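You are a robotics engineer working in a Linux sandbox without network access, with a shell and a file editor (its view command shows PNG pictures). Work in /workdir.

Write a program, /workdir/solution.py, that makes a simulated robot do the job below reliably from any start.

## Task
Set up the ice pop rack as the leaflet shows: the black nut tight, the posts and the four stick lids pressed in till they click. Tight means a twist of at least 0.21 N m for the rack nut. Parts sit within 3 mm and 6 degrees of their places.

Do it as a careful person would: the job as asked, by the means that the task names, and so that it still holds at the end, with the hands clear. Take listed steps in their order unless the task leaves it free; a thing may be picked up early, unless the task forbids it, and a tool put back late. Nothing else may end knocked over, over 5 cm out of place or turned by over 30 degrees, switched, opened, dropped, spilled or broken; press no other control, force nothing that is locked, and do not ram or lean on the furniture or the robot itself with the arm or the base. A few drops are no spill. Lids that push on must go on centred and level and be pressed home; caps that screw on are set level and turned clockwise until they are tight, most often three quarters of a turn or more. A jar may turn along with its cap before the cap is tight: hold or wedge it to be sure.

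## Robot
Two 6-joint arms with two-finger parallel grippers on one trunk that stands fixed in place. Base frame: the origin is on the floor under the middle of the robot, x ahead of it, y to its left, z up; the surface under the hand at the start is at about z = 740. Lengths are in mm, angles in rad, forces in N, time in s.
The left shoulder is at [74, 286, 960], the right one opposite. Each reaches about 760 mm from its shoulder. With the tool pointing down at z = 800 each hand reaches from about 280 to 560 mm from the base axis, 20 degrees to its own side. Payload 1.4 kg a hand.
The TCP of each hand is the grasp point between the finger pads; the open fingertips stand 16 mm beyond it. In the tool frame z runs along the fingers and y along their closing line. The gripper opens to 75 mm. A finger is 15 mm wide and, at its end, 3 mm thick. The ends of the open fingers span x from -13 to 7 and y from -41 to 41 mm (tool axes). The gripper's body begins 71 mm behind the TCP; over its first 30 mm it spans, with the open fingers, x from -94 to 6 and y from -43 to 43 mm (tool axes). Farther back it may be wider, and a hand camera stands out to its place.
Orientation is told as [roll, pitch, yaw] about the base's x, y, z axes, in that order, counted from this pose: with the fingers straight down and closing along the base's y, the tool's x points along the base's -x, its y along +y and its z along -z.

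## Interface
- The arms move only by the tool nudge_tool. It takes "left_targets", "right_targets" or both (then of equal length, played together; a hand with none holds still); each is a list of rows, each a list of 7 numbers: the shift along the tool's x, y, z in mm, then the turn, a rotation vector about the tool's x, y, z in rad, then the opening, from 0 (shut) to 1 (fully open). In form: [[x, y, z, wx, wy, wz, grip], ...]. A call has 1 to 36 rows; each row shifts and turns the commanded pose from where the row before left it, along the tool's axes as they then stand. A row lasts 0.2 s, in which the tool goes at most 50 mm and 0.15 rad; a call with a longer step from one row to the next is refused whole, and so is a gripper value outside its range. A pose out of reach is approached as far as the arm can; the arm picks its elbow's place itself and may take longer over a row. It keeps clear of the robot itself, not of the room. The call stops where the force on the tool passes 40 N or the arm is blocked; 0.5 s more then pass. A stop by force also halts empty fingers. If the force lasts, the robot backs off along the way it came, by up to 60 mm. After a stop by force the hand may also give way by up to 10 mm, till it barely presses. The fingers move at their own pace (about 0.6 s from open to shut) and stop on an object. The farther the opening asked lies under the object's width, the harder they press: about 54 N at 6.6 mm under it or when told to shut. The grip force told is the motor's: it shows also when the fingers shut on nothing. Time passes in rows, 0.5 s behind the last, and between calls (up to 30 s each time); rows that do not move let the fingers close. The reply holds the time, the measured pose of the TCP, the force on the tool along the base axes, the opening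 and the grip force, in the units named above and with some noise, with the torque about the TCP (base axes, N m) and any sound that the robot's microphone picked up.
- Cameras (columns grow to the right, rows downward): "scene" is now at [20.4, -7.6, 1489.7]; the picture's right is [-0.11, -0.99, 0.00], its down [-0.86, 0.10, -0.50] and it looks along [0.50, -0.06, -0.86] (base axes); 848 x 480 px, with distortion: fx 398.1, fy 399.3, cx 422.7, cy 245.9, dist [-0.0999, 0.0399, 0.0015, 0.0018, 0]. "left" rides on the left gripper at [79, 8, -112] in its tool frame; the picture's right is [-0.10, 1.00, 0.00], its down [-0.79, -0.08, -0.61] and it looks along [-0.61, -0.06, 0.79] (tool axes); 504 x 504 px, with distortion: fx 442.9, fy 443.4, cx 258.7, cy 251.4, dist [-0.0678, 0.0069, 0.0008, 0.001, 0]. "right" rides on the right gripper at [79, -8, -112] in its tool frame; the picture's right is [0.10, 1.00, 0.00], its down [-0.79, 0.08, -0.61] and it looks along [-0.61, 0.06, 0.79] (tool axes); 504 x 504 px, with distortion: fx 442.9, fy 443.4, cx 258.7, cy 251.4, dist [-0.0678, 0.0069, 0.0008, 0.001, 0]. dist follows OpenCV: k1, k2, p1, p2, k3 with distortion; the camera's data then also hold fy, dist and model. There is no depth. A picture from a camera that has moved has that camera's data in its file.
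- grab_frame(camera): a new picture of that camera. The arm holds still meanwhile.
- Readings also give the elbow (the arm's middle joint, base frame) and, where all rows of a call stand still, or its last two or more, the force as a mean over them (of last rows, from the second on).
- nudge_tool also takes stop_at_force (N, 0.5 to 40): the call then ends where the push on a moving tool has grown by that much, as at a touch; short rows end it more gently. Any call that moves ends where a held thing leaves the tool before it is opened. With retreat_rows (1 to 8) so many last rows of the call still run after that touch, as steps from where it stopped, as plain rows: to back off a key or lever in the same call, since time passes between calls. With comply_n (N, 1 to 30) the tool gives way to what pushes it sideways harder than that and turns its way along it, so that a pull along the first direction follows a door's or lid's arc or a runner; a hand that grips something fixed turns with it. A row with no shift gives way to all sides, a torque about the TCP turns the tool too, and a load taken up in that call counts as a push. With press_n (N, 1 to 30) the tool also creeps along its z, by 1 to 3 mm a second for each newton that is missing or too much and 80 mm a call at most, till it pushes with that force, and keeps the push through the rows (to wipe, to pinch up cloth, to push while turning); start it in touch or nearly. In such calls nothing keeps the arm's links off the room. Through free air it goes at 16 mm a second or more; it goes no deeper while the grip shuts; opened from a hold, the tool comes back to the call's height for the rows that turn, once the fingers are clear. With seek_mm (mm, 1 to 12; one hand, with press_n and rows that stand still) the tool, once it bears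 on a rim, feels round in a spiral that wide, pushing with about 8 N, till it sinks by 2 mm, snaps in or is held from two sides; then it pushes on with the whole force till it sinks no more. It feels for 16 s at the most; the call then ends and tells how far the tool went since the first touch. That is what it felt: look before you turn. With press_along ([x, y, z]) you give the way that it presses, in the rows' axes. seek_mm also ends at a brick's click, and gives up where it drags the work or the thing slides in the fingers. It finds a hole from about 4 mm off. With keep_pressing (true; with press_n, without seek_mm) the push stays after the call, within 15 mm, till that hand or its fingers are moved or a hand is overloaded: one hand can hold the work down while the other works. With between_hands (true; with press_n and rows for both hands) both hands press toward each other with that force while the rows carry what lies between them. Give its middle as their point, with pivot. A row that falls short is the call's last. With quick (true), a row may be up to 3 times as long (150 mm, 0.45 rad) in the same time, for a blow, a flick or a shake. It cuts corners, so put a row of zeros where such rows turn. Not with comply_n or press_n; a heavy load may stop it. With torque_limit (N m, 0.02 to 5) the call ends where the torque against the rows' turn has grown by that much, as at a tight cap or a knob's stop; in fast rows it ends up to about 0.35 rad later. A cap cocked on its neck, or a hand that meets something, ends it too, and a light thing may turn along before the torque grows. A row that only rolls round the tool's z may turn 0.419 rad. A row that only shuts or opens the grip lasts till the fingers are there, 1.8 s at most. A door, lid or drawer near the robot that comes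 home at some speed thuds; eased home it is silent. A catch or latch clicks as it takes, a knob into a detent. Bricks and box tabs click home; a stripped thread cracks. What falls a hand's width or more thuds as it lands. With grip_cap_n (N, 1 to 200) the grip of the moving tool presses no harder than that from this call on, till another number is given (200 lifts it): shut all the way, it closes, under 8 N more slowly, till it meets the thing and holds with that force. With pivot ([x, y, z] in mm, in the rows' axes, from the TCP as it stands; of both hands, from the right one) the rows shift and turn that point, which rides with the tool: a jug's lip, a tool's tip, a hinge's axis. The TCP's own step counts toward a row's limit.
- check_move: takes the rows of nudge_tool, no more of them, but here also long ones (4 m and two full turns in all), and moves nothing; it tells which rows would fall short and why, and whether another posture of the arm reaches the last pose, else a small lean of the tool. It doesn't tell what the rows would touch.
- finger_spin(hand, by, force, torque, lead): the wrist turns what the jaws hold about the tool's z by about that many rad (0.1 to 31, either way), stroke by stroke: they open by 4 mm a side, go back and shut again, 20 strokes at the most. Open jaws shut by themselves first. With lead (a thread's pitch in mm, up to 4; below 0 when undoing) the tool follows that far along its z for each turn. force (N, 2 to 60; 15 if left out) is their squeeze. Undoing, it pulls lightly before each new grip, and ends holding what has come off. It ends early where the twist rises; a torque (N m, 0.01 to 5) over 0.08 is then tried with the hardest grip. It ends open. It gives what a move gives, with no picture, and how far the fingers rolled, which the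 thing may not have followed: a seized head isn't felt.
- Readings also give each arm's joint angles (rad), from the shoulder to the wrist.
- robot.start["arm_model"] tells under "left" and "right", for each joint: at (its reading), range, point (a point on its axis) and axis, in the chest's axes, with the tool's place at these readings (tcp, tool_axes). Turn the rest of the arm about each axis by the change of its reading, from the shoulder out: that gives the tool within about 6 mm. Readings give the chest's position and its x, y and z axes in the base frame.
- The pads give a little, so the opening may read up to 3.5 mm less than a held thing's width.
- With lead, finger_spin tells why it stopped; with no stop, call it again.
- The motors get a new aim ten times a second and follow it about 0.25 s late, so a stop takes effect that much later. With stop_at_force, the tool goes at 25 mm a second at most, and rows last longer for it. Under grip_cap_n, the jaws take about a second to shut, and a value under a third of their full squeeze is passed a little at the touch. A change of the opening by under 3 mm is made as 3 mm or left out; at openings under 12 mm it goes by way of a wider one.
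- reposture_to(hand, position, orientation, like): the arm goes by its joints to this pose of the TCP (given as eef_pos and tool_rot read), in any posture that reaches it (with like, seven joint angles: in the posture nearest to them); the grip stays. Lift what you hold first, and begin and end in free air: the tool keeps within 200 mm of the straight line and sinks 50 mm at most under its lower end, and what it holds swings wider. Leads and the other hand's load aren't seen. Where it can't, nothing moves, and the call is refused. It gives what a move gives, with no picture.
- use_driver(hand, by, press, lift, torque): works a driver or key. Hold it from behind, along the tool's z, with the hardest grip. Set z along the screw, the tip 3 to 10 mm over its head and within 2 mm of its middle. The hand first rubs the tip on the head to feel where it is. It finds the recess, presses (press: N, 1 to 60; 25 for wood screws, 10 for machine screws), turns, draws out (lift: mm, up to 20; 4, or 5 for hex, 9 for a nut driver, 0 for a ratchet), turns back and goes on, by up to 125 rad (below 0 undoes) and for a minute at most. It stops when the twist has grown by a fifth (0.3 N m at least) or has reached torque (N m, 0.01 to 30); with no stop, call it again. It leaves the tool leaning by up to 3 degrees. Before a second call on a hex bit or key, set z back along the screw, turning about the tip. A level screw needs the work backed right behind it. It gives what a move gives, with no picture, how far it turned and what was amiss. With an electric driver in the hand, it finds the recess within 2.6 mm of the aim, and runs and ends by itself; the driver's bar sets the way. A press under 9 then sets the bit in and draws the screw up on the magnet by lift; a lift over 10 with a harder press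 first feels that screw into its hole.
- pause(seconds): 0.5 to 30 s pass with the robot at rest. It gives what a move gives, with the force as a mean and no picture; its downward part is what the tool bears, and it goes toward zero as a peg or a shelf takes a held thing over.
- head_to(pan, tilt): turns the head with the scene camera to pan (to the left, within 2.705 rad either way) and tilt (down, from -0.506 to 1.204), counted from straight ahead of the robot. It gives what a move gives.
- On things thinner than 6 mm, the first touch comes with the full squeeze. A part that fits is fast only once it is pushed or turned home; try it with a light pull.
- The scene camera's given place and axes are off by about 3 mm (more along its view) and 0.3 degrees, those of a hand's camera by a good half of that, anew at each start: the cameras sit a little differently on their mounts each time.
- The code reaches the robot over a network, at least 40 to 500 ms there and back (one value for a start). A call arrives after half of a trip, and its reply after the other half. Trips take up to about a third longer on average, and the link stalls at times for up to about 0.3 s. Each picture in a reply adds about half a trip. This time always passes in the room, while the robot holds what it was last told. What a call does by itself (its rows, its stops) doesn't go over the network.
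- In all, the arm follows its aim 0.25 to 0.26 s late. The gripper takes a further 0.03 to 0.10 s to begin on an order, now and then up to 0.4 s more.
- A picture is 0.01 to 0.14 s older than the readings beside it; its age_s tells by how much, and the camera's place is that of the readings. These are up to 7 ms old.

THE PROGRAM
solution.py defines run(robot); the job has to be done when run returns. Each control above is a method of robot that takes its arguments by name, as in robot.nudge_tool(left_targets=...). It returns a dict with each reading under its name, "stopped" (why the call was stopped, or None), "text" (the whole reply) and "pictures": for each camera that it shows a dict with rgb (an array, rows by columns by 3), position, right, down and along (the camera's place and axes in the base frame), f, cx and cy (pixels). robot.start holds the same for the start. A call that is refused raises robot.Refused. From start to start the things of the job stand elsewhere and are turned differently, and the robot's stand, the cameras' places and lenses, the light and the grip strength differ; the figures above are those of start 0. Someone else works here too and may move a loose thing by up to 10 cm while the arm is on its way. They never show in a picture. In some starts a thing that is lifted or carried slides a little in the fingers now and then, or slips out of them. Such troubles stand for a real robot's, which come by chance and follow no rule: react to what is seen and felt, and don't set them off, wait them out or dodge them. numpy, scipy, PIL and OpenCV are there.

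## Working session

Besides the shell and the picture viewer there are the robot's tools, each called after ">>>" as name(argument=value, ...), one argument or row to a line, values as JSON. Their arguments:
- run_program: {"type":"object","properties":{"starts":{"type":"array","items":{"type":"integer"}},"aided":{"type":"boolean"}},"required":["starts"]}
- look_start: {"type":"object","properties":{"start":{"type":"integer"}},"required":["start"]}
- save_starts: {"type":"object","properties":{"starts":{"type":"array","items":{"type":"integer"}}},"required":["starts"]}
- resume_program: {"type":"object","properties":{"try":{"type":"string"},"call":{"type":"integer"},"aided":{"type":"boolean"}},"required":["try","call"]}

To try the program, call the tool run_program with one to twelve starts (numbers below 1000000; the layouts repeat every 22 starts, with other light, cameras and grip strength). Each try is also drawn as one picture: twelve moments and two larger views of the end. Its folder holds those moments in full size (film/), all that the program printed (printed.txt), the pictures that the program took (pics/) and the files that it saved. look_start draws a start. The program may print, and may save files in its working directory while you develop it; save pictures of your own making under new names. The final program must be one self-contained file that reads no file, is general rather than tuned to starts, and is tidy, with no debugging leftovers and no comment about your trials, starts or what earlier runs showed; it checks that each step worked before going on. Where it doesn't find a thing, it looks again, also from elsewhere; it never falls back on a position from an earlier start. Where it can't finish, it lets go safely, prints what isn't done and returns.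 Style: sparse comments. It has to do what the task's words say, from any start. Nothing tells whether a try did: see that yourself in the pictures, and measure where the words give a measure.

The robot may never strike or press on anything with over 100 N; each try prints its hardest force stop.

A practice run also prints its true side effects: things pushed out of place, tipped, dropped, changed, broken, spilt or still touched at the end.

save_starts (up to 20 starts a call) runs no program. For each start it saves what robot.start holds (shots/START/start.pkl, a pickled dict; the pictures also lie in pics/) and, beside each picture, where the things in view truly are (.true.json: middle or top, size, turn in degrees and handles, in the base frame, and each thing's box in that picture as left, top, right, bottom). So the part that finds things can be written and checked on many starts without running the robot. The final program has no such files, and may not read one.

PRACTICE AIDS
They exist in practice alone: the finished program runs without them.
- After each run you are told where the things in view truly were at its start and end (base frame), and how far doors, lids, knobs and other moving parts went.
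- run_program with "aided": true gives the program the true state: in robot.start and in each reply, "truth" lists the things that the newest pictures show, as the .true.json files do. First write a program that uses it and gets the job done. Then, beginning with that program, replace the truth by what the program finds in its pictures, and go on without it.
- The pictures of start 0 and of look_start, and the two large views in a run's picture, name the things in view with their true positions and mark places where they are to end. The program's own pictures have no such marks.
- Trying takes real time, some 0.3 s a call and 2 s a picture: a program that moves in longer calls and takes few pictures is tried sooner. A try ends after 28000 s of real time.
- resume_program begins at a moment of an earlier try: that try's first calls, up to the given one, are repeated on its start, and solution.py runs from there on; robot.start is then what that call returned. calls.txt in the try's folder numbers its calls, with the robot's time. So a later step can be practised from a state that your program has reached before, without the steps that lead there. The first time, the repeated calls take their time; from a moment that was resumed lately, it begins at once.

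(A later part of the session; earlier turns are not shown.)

```bash
cd /workdir; cat src/g_plan.py
```

```text
# ---------------------------------------------------------------- planning

APPROACH, HOVER = 60.0, 10.0

# Where the jaws may close on a part: turn of the closing line, width, height on the part's axis,
# how far the fingertips reach past that, and a cost.
ALONG, ACROSS = 0.0, np.pi / 2
GRIPS = {
    "post": [(ALONG, 17.6, height, 8, 0) for height in (48, 60, 70)] + [(ALONG, 17.6, height, 4, 1) for height in (25, 60)],
    "nut": [(ALONG, 29, 15, 8, 0), (ALONG, 29, 16, 4, 1)],
    "round mold": [(ALONG, 40, 83, 8, 0), (ALONG, 30.3, 50, 6, 1), (ALONG, 27, 20, 6, 1.5)],
    "flat mold": [(ALONG, 47.4, 83, 8, 0), (ACROSS, 30, 83, 8, 0), (ALONG, 37.6, 50, 5, 1), (ACROSS, 20.5, 50, 8, 1),
                  (ALONG, 35.3, 20, 4, 1.5), (ACROSS, 17.8, 20, 8, 1.5)],
    "round lid": [(ALONG, 14, height, 5, 0) for height in (24, 32, 41)]
    + [(ALONG, 6.2, -22, 8, 1), (ALONG, 6.2, -36, 4, 2)],
    "flat lid": [(turn, width, height, 5, 0) for turn, width in ((ALONG, 17.8), (ACROSS, 6)) for height in (24, 32, 41)]
    + [(ALONG, 10, -22, 8, 1), (ALONG, 10, -36, 4, 2), (ACROSS, 3, -24, 8, 2)],
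}
# Crooked ways of coming at a part, which the closing jaws then turn into line.
SKEWS = about(PAD, twist(np.transpose(lattice([0], [0], [0], [0, -0.42, 0.42], [0], [0, -0.42, 0.42]))))

# Places on the base: x and z when seated, how far above that the part is let go, the heights above
# that at which it has to find an opening, and how much higher than planned it may come to rest.
Seat = namedtuple("Seat", "xs z drop gates stall")
SEATS = {
    "post": Seat((-POST_X, POST_X), 10, 2.5, (8.5,), 4),
    "plate": Seat((0.0,), 88, 0, (18, 9.5), 3.5),
    "nut": Seat((0.0,), 93, 7, (6,), 3),
    "round mold": Seat((-ROUND_X, ROUND_X), 17, 8, (68,), 20),
    "flat mold": Seat((-FLAT_X, FLAT_X), 17, 8, (68,), 20),
    "round lid": Seat((-ROUND_X, ROUND_X), 97.9, 2, (55, 4), 5),
    "flat lid": Seat((-FLAT_X, FLAT_X), 97.9, 2, (55, 4), 5),
}
CLICKING = ("post", "round lid", "flat lid")

Grasps = namedtuple("Grasps", "poses widths costs")


class Berth(namedtuple("Berth", "host local gates stall cost")):
    """A pose in which a part may be let go: on a host thing, or on the table."""

    @property
    def pose(self):
        return self.host.pose @ self.local if self.host else self.local

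    @property
    def hover(self):
        return self.gates[0] + HOVER

    def holds(self, thing):
        """Whether the part is in this berth, if only loosely."""
        x, y, z = apply(inv(self.pose), thing.middle()) - thing.shape.middle
        return np.hypot(x, y) < 9 and z < self.gates[0] - 2 and lean(inv(self.pose) @ thing.place()) < rad(20)


def seat_berth(rack, kind, x, cost=0.0):
    seat = SEATS[kind]
    return Berth(rack, shift(x, 0, seat.z + seat.drop), seat.gates, seat.stall, cost)


def rack_shape(seated):
    return Shape(SHAPES["base"].blocks + [b for kind, x in seated for b in moved(SHAPES[kind].blocks, x, SEATS[kind].z)])


FINISHED = rack_shape([(kind, x) for kind, seat in SEATS.items() for x in seat.xs])


def symmetries(kind):
    count = 24 if is_round(kind) else 2
    return spin(Z, np.arange(count) * 2 * np.pi / count)


def pinch(turn, height, pitch, past):
    """The tool's pose in a part's frame when the fingertips reach so far past a point on the part's axis."""
    return spin(Z, turn) @ shift(z=height) @ spin(Y, pitch) @ DOWN @ shift(z=past - FINGER[0, 0])


def plate_grasps():
    """Through its holes, at its end, or across its width."""
    lengthwise, crosswise = (-ACROSS, ACROSS), (0, np.pi)
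    for x, width, turns, past, cost in ((80, 23, lengthwise, 5, 0), (135.3, 41.5, lengthwise, 5, 1.5),
                                        (40, 56, crosswise, 5, 2), (120, 56, crosswise, 5, 3), (80, 23, lengthwise, 0, 4)):
        for turn in turns:
            for pitch in 0.145 * np.arange(-6, 7):
                costs = np.r_[cost + abs(abs(pitch) - 0.4), np.full(len(SKEWS) - 1, np.inf)]
                yield shift(x=x) @ pinch(turn, 2.5, pitch, past or 1.5 - 8 * abs(np.sin(pitch))), width, costs


def part_grasps(kind):
    shape = SHAPES[kind]
    for turn, width, height, past, cost in GRIPS[kind]:
        others = np.array([not b.z0 < height < b.z1 for b in shape.blocks if not b.hole])
        jaws = [carry(shift(z=-np.arange(0.0, 50, 12)), hand_balls(width + play)).reshape(-1, 4) for play in (14, 26)]
        for pitch in rad(np.arange(-150, 151, 10)):
            pose = pinch(turn, height, pitch, past)
            closed = shape.clearance(carry(pose, hand_balls(width)))[others]
            if closed.min() > 0.8 and shape.clearance(carry(pose, jaws[0])).min() > 2:
                crooked = np.where(shape.clearance(carry(pose @ SKEWS[1:], jaws[1])).min(-1) > 2, 14, np.inf)
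                yield pose, width, cost + 0.5 * min(pitch**2, 3) + np.r_[0, crooked]


@cache
def grasps(kind):
    """The ways to hold a part, each in all its symmetric forms and with a cost for each skew."""
    poses, widths, costs = map(np.array, zip(*(plate_grasps() if kind == "plate" else part_grasps(kind))))
    return Grasps(symmetries(kind) @ poses[:, None], widths, costs)


def leverage(kind, grasp):
    """The cost of pressing a part home with the soft wrist standing off its axis."""
    return (kind in CLICKING) * (norm(apply(grasp, WRIST - [0, 0, WRIST_DROP])[..., :2], axis=-1) / 70) ** 2


def rate(arm, space, tools, width, lift, play=7.0):
    """What it costs to come to these tool poses with the jaws play mm wider than width, and to lift from them."""
    costs = np.full(len(tools), np.inf)
    lifts = shift(z=lift + np.zeros(len(tools)))
    q = arm.rough_joints(np.array([tools, tools @ shift(z=-APPROACH), lifts @ tools]))
    room = slack(q).min(0)
    hands = (np.vstack([hand_balls(width + play) - [0, 0, back, 0] for back in (0, 12, 32)]),
             hand_balls(OPEN) + [0, 0, 0, 3], hand_balls(width))
    usable = np.nonzero(room > 0.07)[0]
    for k in np.array_split(usable, len(usable) // 400 + 1) if len(usable) else ():
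        balls = np.concatenate([arm.balls(joints[k], hand) for joints, hand in zip(q, hands)], 1)
        for margin, cost in ((0.5, 2.0), (3, 0.6), (6, 0.0)):
            free = space.gap(balls, margin) > min(margin, 3)
            k, balls = k[free], balls[free]
            costs[k] = cost + 5 * np.maximum(0.3 - room[k], 0)
    return costs


def free_spots(world, space, radius):
    x, y = lattice(np.arange(max(world.rack.middle()[X] - 130, 250), world.rack.middle()[X] + 220, 45),
                   world.rack.middle()[Y] + np.arange(-600, 601, 45))
    points = np.c_[x, y, np.full(len(x), TABLE)]
    disc = np.vstack([np.c_[ring(r), np.full((RING, 2), (21, 20))] for r in np.arange(radius - 20, 0, -35)] + [[0, 0, 21, 20]])
    return points[space.gap(carry(shift(*points.T), disc), 5) > 0]


class Plan:
    """The cheapest way to take a part to a berth, regrasping it on the way if need be."""

    def __init__(self, world, thing, taboo, finished=False):
        self.world, self.thing, self.taboo = world, thing, taboo
        self.space, self.grasps = world.space([thing], FINISHED if finished else None), grasps(thing.kind)
        start, lift = thing.grounded()[None], np.array([self.lift()])
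        self.picks = np.array([self.table(start, lift, 0.65, skew)[0] for skew in range(len(SKEWS))])
        self.cost = np.inf

    def solve(self, goal, spare=(), aside=False):
        """With aside, the part is only to be put out of the way, where it can be fetched later."""
        self.berths = [goal]
        if np.isinf(self.picks.min()):
            return self
        tables = self.berth_tables([goal]) + leverage(self.thing.kind, self.grasps.poses[:, 0])
        if aside:
            self.space = self.world.space([self.thing], FINISHED)
        for more, enough in ((lambda: list(spare), 6), (self.stands, 12), (self.beds, 0)):
            berths = more()
            self.berths += berths
            tables = np.concatenate([tables, self.berth_tables(berths)])
            costs = np.array([berth.cost for berth in self.berths])
            self.to_go = np.r_[0, np.full(len(costs) - 1, np.inf)]
            for _ in range(4):
                holding = (tables + self.to_go[:, None, None]).min(0)
                self.to_go[1:] = ((tables + holding).min((1, 2)) + costs)[1:]
            if aside:
                on_rack = [berth.host is goal.host for berth in self.berths]
                self.to_go = np.where(on_rack, np.inf, np.minimum(self.to_go, costs + 20) / 2)
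            total = self.picks + (tables + self.to_go[:, None, None]).min(0)[..., None]
            self.cost = total.min()
            if self.cost < enough:
                break
        k, a, c, s = np.unravel_index(total.argmin(), total.shape)
        self.arm, self.grasp, self.width = self.world.arms[a], self.grasps.poses[c, s], self.grasps.widths[c]
        self.skew = int(k)
        return self

    def tool(self):
        return self.thing.grounded() @ self.grasp @ SKEWS[self.skew]

    def lift(self):
        """How far the part has to rise to come free."""
        if "lid" in self.thing.kind and lean(self.thing.pose) < 0.5:
            return 57 + HOVER
        return 76 + HOVER if self.thing.middle()[Z] > TABLE + 56 and "mold" in self.thing.kind else 25.0

    def table(self, poses, lifts, slant, skew=0):
        """Costs by pose, arm, grasp and symmetric form; slant limits how far the closing line dips."""
        forms, own = self.grasps.poses @ SKEWS[skew], self.grasps.costs[:, skew] / 2
        dips = np.einsum("nk,cskj->ncsj", np.float32(poses[:, Z, :3]), np.float32(forms[..., :3, Y:3]))
        fair = (np.abs(dips[..., 0]) < slant) & (dips[..., 1] < 0.2) & np.isfinite(own)[:, None]
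        costs = np.full((len(poses), 2, *fair.shape[1:]), np.inf, np.float32)
        for a, arm in enumerate(self.world.arms):
            near = norm(poses[:, :3, 3] - shoulder(arm.side), axis=1) < 850
            for width in set(self.grasps.widths):
                n, c, s = np.nonzero(fair & near[:, None, None] & (self.grasps.widths == width)[:, None])
                if len(n):
                    costs[n, a, c, s] = (self.rate(arm, poses[n] @ forms[c, s], width + 12 * (skew > 0), lifts[n])
                                         + own[c] + 2 * np.abs(dips[n, c, s, 0]))
        return costs

    def rate(self, arm, tools, width, lift):
        costs = rate(arm, self.space, tools, width, lift)
        for failed_arm, failed in self.taboo:
            distance, angle = apart(failed, tools)
            costs += (failed_arm is arm) * 2.5 * np.exp(-(distance / 30) ** 2 - (angle / 0.3) ** 2)
        return costs

    def berth_tables(self, berths):
        poses = np.array([berth.pose for berth in berths]).reshape(-1, 4, 4)
        return self.table(poses, np.array([berth.hover + 8 for berth in berths]), 0.1).min(-1)

    def table_berths(self, wanted, turns, radius, cost):
        kind, spots, berths = self.thing.kind, free_spots(self.world, self.space, radius), []
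        for rest in filter(wanted, rests(kind)):
            rest = shift(*apply(rest, self.thing.shape.middle) * [-1, -1, 0]) @ rest
            berths += [Berth(None, shift(*spot) @ spin(Z, turn) @ rest, (5,), 7, cost + lean(rest) * is_round(kind))
                       for spot in spots[::len(spots) // 30 + 1] for turn in headings(kind, rest, turns)]
        return berths

    def stands(self):
        """Berths that leave the part upright."""
        kind, world = self.thing.kind, self.world
        if kind in ("nut", "round mold", "flat mold"):
            return self.table_berths(lambda rest: rest[Z, Z] > 0.99, 8, 45, 3)
        if kind == "plate":
            hosts = [(rest, shift(z=REST), 5) for rest in world.all("plate rest")]
        elif kind == "post":
            hosts = [(board, shift(*at, 9.4), 10) for board in world.all("mold board") for at in HOLDERS]
        else:
            hosts = [(board, shift(x, y, 64.8) @ spin(Z, turn), 51) for board in world.all("lid board")
                     for x, y in TUBES for turn in headings(kind, np.eye(4), 12)]
        berths = [Berth(host, local, (gate,), 4, 3.5) for host, local, gate in hosts]
        return [berth for berth in berths if not world.in_the_way(self.thing.shape, berth.pose, self.thing)]

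    def beds(self):
        """Berths that leave the part lying."""
        kind = self.thing.kind
        if kind == "plate":
            return []
        steady = min((rest for rest in rests(kind) if abs(rest[Z, Z]) < 0.9), key=lambda rest: -lean(rest) - abs(rest[Z, X]))
        return self.table_berths(lambda rest: np.allclose(rest, steady), 12, 62, 4.5)

    def berth_for(self):
        """The best berth for the part as the arm really holds it, turned to suit; and whether it is the goal."""
        thing, forms = self.thing, symmetries(self.thing.kind)
        usable = np.nonzero(np.isfinite(self.to_go))[0]
        tools = np.array([self.berths[k].pose for k in usable])[:, None] @ forms @ inv(thing.pose)
        lifts = np.repeat([self.berths[k].hover for k in usable], len(forms))
        costs = self.rate(self.arm, tools.reshape(-1, 4, 4), self.width, lifts).reshape(len(usable), -1)
        costs += np.where(np.abs(tools[..., Z, Y]) < 0.3, 0.2 * norm(self.arm.rough_joints(tools) - self.arm.q, axis=-1), np.inf)
        costs += np.where(usable, self.to_go[usable], leverage(thing.kind, inv(thing.pose)))[:, None]
        if np.isinf(costs.min()):
            raise Setback(f"there is no place for the {thing.kind} as it is held")
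        k, s = np.unravel_index(costs.argmin(), costs.shape)
        berth = self.berths[usable[k]]
        return berth._replace(local=berth.local @ forms[s]), usable[k] == 0
```

```bash
cd /workdir/runs; for s in 0 1 2 3; do echo "=== $s"; grep -E "SETBACK|W.lose|regained|END|STATE" 013_start$s/log.txt | cut -c1-170; done
```

```text
=== 0
 26   0.0  STATE [] cpu 17
 54   0.0  STATE [('post', 142.0)] cpu 37
 80   0.0  STATE [('post', -142.0)] cpu 40
107   0.0  STATE [('plate', 0.0)] cpu 43
193   0.0  STATE [('nut', 0.0)] cpu 47
214   0.0  STATE [('round mold', -54.0)] cpu 52
236   0.0  STATE [('round mold', 54.0)] cpu 54
256   0.0  STATE [('flat mold', 103.0)] cpu 56
279   0.0  STATE [('flat mold', -103.0)] cpu 58
299   0.0        W.lose round lid[419.1 -49.9 854.1] l0
299   0.0        !! SETBACK the round lid is no longer in the hand
470 885.6        !! SETBACK the round lid does not go in
532 956.9        !! SETBACK the round lid does not go in
535 968.1      W.lose round lid[288.2 -73.5 761.7] l74
537 970.7    !! SETBACK a round lid was not found
537 970.7    !! SETBACK a round lid was not found
537 970.7    !! SETBACK a round lid was not found
537 970.7    !! SETBACK a round lid was not found
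537 970.7    !! SETBACK a round lid was not found
537 970.7    !! SETBACK a round lid was not found
537 970.7    !! SETBACK a round lid was not found
537 970.7    !! SETBACK a round lid was not found
538 975.5  END cpu 89 looks 99
=== 1
 26   0.0  STATE [] cpu 21
 50 122.2        !! SETBACK the post sticks on its way in
 93   0.0  STATE [('post', 142.0)] cpu 39
122   0.0  STATE [('post', -142.0)] cpu 43
148   0.0  STATE [('plate', 0.0)] cpu 44
246   0.0  STATE [('nut', 0.0)] cpu 49
266   0.0  STATE [('round mold', -54.0)] cpu 53
288   0.0  STATE [('round mold', 54.0)] cpu 54
308   0.0  STATE [('flat mold', 103.0)] cpu 57
331   0.0  STATE [('flat mold', -103.0)] cpu 59
383   0.0  STATE [('round lid', -54.0)] cpu 69
454   0.0  STATE [('round lid', 54.0)] cpu 77
524   0.0  STATE [('flat lid', -103.0)] cpu 91
555 1020.5      !! SETBACK the right arm was stopped: stopped in row 13 (right hand): the held thing left the tool; the commanded pose is now the measured one
555 1020.5    W.lose flat lid[ 406.6 -475.   814.9] l63
593 1087.0        !! SETBACK the flat lid sticks on its way in
633   0.0  STATE [('flat lid', 103.0)] cpu 103
634 1150.5  END cpu 103 looks 99
=== 2
 26   0.0  STATE [] cpu 17
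 73   0.0  STATE [('post', 142.0)] cpu 36
 99   0.0  STATE [('post', -142.0)] cpu 39
122   0.0  STATE [('plate', 0.0)] cpu 41
125   0.0      W.lose nut[422.3 398.1 750.5] l0
125   0.0      !! SETBACK the nut lies otherwise than expected
227   0.0  STATE [('nut', 0.0)] cpu 48
245   0.0  STATE [('round mold', -54.0)] cpu 52
265   0.0  STATE [('round mold', 54.0)] cpu 54
285   0.0  STATE [('flat mold', 103.0)] cpu 56
307   0.0    W.lose round lid[ 395.7 -488.3  763.1] l109
307   0.0  STATE [('flat mold', -103.0)] cpu 58
365   0.0  STATE [('round lid', -54.0)] cpu 68
415   0.0  STATE [('round lid', 54.0)] cpu 72
425 825.9      !! SETBACK the right arm was stopped: stopped in row 6 (right hand): the held thing left the tool; the commanded pose is now the measured one
425 825.9    W.lose flat lid[ 392.2 -289.   856.3] l106
476 920.0        !! SETBACK the flat lid does not click
497   0.0  STATE [('flat lid', -103.0)] cpu 93
558 1045.1        !! SETBACK the flat lid does not click
581   0.0  STATE [('flat lid', 103.0)] cpu 100
582 1080.8  END cpu 100 looks 97
=== 3
 26   0.0  STATE [] cpu 22
 79   0.0  STATE [('post', 142.0)] cpu 41
102   0.0  STATE [('post', -142.0)] cpu 45
126   0.0          regained plate [5.1 0.9 3. ] was 0.30
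136   0.0  STATE [('plate', 0.0)] cpu 47
217   0.0  STATE [('nut', 0.0)] cpu 52
237   0.0  STATE [('round mold', 54.0)] cpu 55
258   0.0  STATE [('round mold', -54.0)] cpu 57
277   0.0  STATE [('flat mold', 103.0)] cpu 59
298   0.0  STATE [('flat mold', -103.0)] cpu 61
352   0.0  STATE [('round lid', -54.0)] cpu 70
420   0.0  STATE [('round lid', 54.0)] cpu 77
472   0.0  STATE [('flat lid', 103.0)] cpu 85
538 1122.0        !! SETBACK the flat lid does not click
559   0.0  STATE [('flat lid', -103.0)] cpu 92
560 1158.7  END cpu 92 looks 93
```

```bash
cd /workdir/runs; awk '$1>=279 && $1<=345' 013_start0/log.txt | cut -c1-250
```

```text
279   0.0    look 0.4s base 0.74 d1.3; lid board 0.76 d1.0; flat mold 0.85 d3.0; flat lid 0.76 d0.9; round lid 0.84 d1.2; round lid 0.77 d1.3;
279   0.0  STATE [('flat mold', -103.0)] cpu 58
279   0.0  J.install round lid
279   0.0    J.pick round lid[ 512.7 -559.7  763. ] l110 right w14 pitch90 skew0 cost6.0
280 558.5      - l 23 at [217.9 470.8 977.2] lag [-2.8 -1.   3.3] [0.  0.1 0.5] F [0.6 0.3 1.1] Tz -0.03 w 75.0  
281 561.5      - r 12 at [ 480.7 -598.4  819.6] lag [0.9 1.3 0.9] [ 0.1 -0.2  0. ] F [-0.2 -0.9  1.1] Tz 0.02 w 75.0  
282   0.0      look 0.2s round lid 0.83 d1.4;
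283 563.2      - r 1 at [ 481.3 -599.7  818.5] lag [-0.5  1.9  2. ] [ 0.1 -0.2 -0.1] F [-0.3  1.3  0.1] Tz 0.03 w 28.4 grip_c=200  
284 564.1      - r 1 at [ 481.4 -596.9  820.5] lag [0.3 1.8 2.1] [ 0.1  0.  -0. ] F [ 1.2 -1.1  0.5] Tz 0.03 w 28.4  
285 565.9      - r 6 at [ 495.8 -587.2  785.8] lag [-0.5  1.1  0.2] [-0.2 -0.1 -0.2] F [-0.6  1.7  1. ] Tz -0.01 w 28.4  
286 566.7      - r 1 at [ 495.  -586.9  783.9] lag [-0.6  0.5  0. ] [-0.5 -0.3 -0.3] F [ 1.7 -1.1 -0.4] Tz 0.04 w 28.4  
287 568.5      - r 6 at [ 500.4 -582.8  765.4] lag [0.3 0.3 0.4] [-0.   0.1 -0.2] F [-0.5  0.2  0.4] Tz -0.01 w 28.4 stop_a=10  
288 569.6      - r 1 at [ 501.2 -583.1  765.9] lag [-0.5  0.6 -0.1] [ 0.   0.2 -0.1] F [-0.5  0.4 -0.4] Tz -0.02 w 12.5 grip_c=200  
289 571.1      - r 4 at [ 500.6 -582.6  789. ] lag [-0.2  0.3  2. ] [-0.   0.  -0.4] F [ 1.1 -0.6 -1.9] Tz 0.02 w 12.5 held [ 512.4 -558.9  786.1]  
290   0.0      look 0.2s round lid 0.84 d0.9;
290   0.0    J.put round lid[ 512.3 -558.6  785.1] l108 right w14 pitch90 skew0 cost6.0
291 578.6      - r 32 at [408.5 -45.2 929.5] lag [-1.9 -1.7 -0.5] [-0.1 -0.  -0.3] F [ 0.7  0.  -0.2] Tz 0.02 w 12.5 held [420.4 -47.9 905.6]  
291 578.6      J.lower right base[418.5 -49.7 840. ] l0 False
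292   0.0        look 0.2s round lid 0.72 d0.3;
293 580.2        - r 3 at [406.1 -47.9 921.6] lag [-1.4  0.1 -0.6] [ 0.  -0.4 -0.4] F [-0.1  0.5 -1.2] Tz -0.03 w 12.5 held [418.2 -51.  897.8]  
294 581.0        - r 1 at [405.9 -46.8 921.3] lag [-1.2  0.1 -0.3] [-0.  -0.  -0.1] F [ 0.3 -0.1  0. ] Tz 0.02 w 12.5 held [418.3 -49.9 897.8]  
295 581.9        - r 1 at [405.3 -46.7 920.9] lag [-0.1  0.2  0.5] [-0.1 -0.2  0.1] F [ 0.8  0.4 -0.9] Tz -0.05 w 12.4 held [417.4 -49.8 897.2]  
296 582.7        - r 1 at [406.  -47.3 923. ] lag [ 0.1  0.8 -0.8] [-0.2  0.2 -0.1] F [-0.1  0.2  0.2] Tz -0.03 w 12.4 held [418.4 -50.3 899.4]  
297 584.3        - r 5 at [406.3 -47.8 910.9] lag [0.1 2.  0. ] [ 0.1 -0.2 -0.3] F [ 0.4 -0.1 -0.1] Tz -0.02 w 12.4 held [418.4 -51.  887.2] stop_a=10  
298 586.8        - r 9 at [407.4 -46.7 877. ] lag [-1.   0.9 -0.3] [ 0.1 -0.2 -0.3] F [-1.4 -0.2  0.6] Tz 0.00 w 12.4 held [419.5 -49.8 853.3] stop_a=10  
299   0.0        W.lose round lid[419.1 -49.9 854.1] l0
299   0.0        look 0.4s base 0.78 d0.8; BAD round lid 0.46/0.37
299   0.0        !! SETBACK the round lid is no longer in the hand
300 589.1  - r 6 at [351.4 -34.4 881.9] lag [-2.4  4.1 -4.3] [-1.   0.6  1.4] F [ 8.  -3.2  0.1] Tz 0.07 w 12.4  
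300 589.1  J.install round lid
300 589.1    J.scan (37, 3) 2
301 593.9      - r 20 at [ 201.6 -499.   983.8] lag [-3.   1.2 -0.8] [-0.1 -0.1  0.2] F [ 0.   0.4 -0.3] Tz 0.00 w 75.0  
302 600.3      - l 29 at [370.4 106.6 932.9] lag [-1.1 -0.1  4.1] [ 0.1 -0.3 -0.2] F [ 0.3  1.1 -0.5] Tz -0.02 w 75.0  
303   0.0      look 0.3s base 0.69 d1.7;
304 602.4      - l 5 at [ 372.4   41.3 1011.8] lag [-0.7 -0.6  1.1] [ 0.2 -0.3  0. ] F [-0.3  0.9 -0.3] Tz 0.02 w 75.0  
305   0.0      look 0.2s base 0.79 d1.1; lid board 0.83 d1.9; round lid 0.79 d1.9;
305   0.0    J.scan (151, 3) 4
307 612.5      - l 40 at [ 353.9  219.9 1187.2] lag [0.1 0.  3.4] [-0.2 -0.1 -0.2] F [-0.6  0.2  0.3] Tz 0.00 w 75.0  
308   0.0      look 0.3s base 0.77 d2.8; mold board 0.82 d2.0; lid board 0.83 d3.6; flat lid 0.79 d3.1; flat lid 0.75 d3.3;
309 614.8      - l 6 at [ 285.   170.  1182.2] lag [ 0.  -1.1  2.5] [ 0.  -0.2 -0.3] F [0.2 0.3 0.6] Tz -0.02 w 75.0  
310   0.0      look 0.2s base 0.72 d2.1; mold board 0.80 d1.8;
311 622.6      - l 34 at [ 271.3  122.3 1084.8] lag [ 0.8 -1.   2.1] [ 0.  -0.4 -0.2] F [ 0.  -0.2  1.2] Tz 0.03 w 75.0  
312   0.0      look 0.2s base 0.67 d1.2; lid board 0.79 d1.1; flat lid 0.79 d1.1;
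313 624.9      - l 6 at [ 339.2  120.3 1240.4] lag [-0.6  0.2  2.6] [ 0.2 -0.2  0. ] F [-0.8  0.  -1.8] Tz 0.03 w 75.0  
314   0.0      look 0.3s base 0.78 d3.9; mold board 0.86 d3.6; lid board 0.64 d4.9; flat lid 0.79 d4.2; flat lid 0.79 d4.6; round lid 0.77 d5.3;
314   0.0    J.scan (462, 3) 10
315 628.3      - l 8 at [ 281.9  228.  1042.7] lag [-1.5  0.5  0.7] [-0.3 -0.2  0.1] F [ 0.2 -1.1  1.2] Tz -0.04 w 75.0  
316   0.0      look 0.2s base 0.66 d2.5; mold board 0.90 d1.9;
317 631.0      - l 8 at [ 355.2  284.2 1212.2] lag [ 0.2 -0.5  4.3] [ 0.1 -0.1 -0.1] F [1.1 1.8 1.6] Tz -0.04 w 75.0  
318   0.0      look 0.2s mold board 0.84 d1.2;
319 634.2      - l 11 at [ 201.5  504.4 1134.4] lag [-1.3 -0.2  3.6] [ 0.  -0.5  0. ] F [ 0.5 -0.9  0.4] Tz 0.00 w 75.0  
320   0.0      look 0.2s mold board 0.69 d1.9;
321 640.0      - l 24 at [ 300.3   55.7 1178.2] lag [-3.3 -2.6  3.3] [-0.1 -0.2 -0.2] F [0.7 0.3 1.4] Tz 0.01 w 75.0  
322   0.0      look 0.3s base 0.75 d1.4; lid board 0.77 d2.2; flat lid 0.82 d2.0; round lid 0.79 d2.3;
323 644.0      - l 15 at [217.9 468.7 978.4] lag [-2.3  0.7  2.4] [ 0.3  0.  -0.1] F [ 0.1 -0.7 -0.1] Tz -0.01 w 75.0  
324 650.5      - r 29 at [ 377.8  -65.8 1253.3] lag [-1.6  0.2 -1.5] [-0.2 -0.   0. ] F [-0.3 -0.3 -0.5] Tz 0.04 w 75.0  
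325   0.0      look 0.2s base 0.70 d2.4; mold board 0.64 d3.2;
326 651.7      - r 1 at [ 378.1  -65.2 1254.3] lag [-1.7 -0.2 -2. ] [-0.3  0.   0. ] F [ 0.2 -0.5 -0.2] Tz 0.00 w 75.0  
327   0.0      look 0.1s base 0.71 d0.9; mold board 0.63 d1.2;
328 655.3      - r 13 at [ 349.  -338.9 1066.6] lag [ 0.7  0.1 -0.3] [-0.2 -0.1 -0.2] F [1.2 1.  1.2] Tz -0.01 w 75.0  
329   0.0      look 0.2s base 0.70 d1.7; lid board 0.86 d1.7; flat lid 0.88 d1.5; flat lid 0.85 d1.6;
330 657.4      - r 6 at [ 259.7 -484.7 1032.4] lag [-0.7  0.5 -0.7] [ 0.1 -0.1  0.1] F [1.3 0.  0.4] Tz 0.00 w 75.0  
331   0.0      look 0.2s lid board 0.72 d0.8; flat lid 0.82 d1.0; flat lid 0.78 d0.9;
332 661.0      - r 13 at [ 217.4 -284.4  946.9] lag [ 0.   1.  -0.9] [-0.  -0.3 -0.2] F [-0.3 -0.3  0. ] Tz 0.02 w 75.0  
333   0.0      look 0.2s base 0.65 d0.4; lid board 0.79 d0.7; flat lid 0.83 d0.7; flat lid 0.87 d0.5;
334 666.4      - r 22 at [ 435.5 -421.4 1043.1] lag [-0.2  0.7  1.3] [ 0.1 -0.2 -0.2] F [-0.4  0.7 -0.2] Tz 0.00 w 75.0  
335   0.0      look 0.2s base 0.74 d2.5; lid board 0.82 d2.2; flat lid 0.83 d2.2; round lid 0.78 d2.7;
335   0.0    J.scan (462, 3) 10
336 671.1      - r 16 at [ 199.3 -497.8  983.2] lag [-0.7  0.3 -0.6] [-0.1  0.1  0. ] F [ 1.  -1.2 -0.1] Tz -0.01 w 75.0  
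337 677.4      - l 28 at [ 305.8  240.4 1110.9] lag [-0.7 -2.3  3.1] [ 0.1 -0.4 -0.1] F [ 0.1  0.4 -0.2] Tz 0.03 w 75.0  
338   0.0      look 0.2s mold board 0.86 d1.3;
339 679.8      - l 7 at [ 401.2  202.5 1147.8] lag [-1.6 -2.5  2.6] [-0.2  0.1 -0.2] F [-1.6  0.9 -1.1] Tz 0.02 w 75.0  
340   0.0      look 0.3s base 0.71 d1.6; mold board 0.86 d1.5; flat lid 0.64 d2.1;
341 682.6      - l 9 at [ 343.5  465.7 1068.7] lag [-0.8 -1.8  1.4] [ 0.2 -0.1 -0.1] F [ 0.8 -0.1  1.7] Tz 0.01 w 75.0  
342   0.0      look 0.2s
343 688.2      - l 23 at [ 428.8  382.2 1024.9] lag [-0.3 -2.1  0.9] [-0.1 -0.2  0. ] F [-1.6 -1.2 -0.5] Tz -0.01 w 75.0  
344   0.0      look 0.2s
345 691.2      - l 10 at [ 422.8   96.9 1149.3] lag [-1.8 -3.3  2.6] [-0.1 -0.  -0.1] F [-2.3  0.  -0.8] Tz -0.01 w 75.0  
```

```bash
cd /workdir/runs; ls 013_start0 | head -30; cat 013_start0/printed.txt; ls 013_start0/ov | tr '\n' ' '; du -sh /workdir/runs; df -h /workdir | tail -1
```

```text
calls.txt
film
film.png
log.txt
ov
pics
printed.txt
solution.py
state_0026.pkl
state_0054.pkl
state_0080.pkl
state_0107.pkl
state_0193.pkl
state_0214.pkl
state_0236.pkl
state_0256.pkl
state_0279.pkl
Not done: round lid, round lid, flat lid, flat lid (a round lid was not found).
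0003.jpg 0005.jpg 0007.jpg 0009.jpg 0011.jpg 0013.jpg 0016.jpg 0018.jpg 0020.jpg 0022.jpg 0024.jpg 0026.jpg 0028.jpg 0034.jpg 0036.jpg 0039.jpg 0054.jpg 0057.jpg 0065.jpg 0067.jpg 0080.jpg 0083.jpg 0091.jpg 0093.jpg 0096.jpg 0107.jpg 0109.jpg 0115.jpg 0117.jpg 0127.jpg 0193.jpg 0196.jpg 0202.jpg 0204.jpg 0214.jpg 0217.jpg 0225.jpg 0227.jpg 0236.jpg 0238.jpg 0246.jpg 0248.jpg 0256.jpg 0259.jpg 0267.jpg 0269.jpg 0279.jpg 0282.jpg 0290.jpg 0292.jpg 0299.jpg 0303.jpg 0305.jpg 0308.jpg 0310.jpg 0312.jpg 0314.jpg 0316.jpg 0318.jpg 0320.jpg 0322.jpg 0325.jpg 0327.jpg 0329.jpg 0331.jpg 0333.jpg 0335.jpg 0338.jpg 0340.jpg 0342.jpg 0344.jpg 0346.jpg 0349.jpg 0351.jpg 0353.jpg 0355.jpg 0357.jpg 0360.jpg 0362.jpg 0364.jpg 0366.jpg 0368.jpg 0371.jpg 0373.jpg 0375.jpg 0377.jpg 0379.jpg 0381.jpg 0389.jpg 0391.jpg 0402.jpg 0410.jpg 0412.jpg 0418.jpg 0442.jpg 0472.jpg 0474.jpg 0479.jpg 0502.jpg 802M	/workdir/runs
/dev/vda        252G  2.3G   79G   3% /
```

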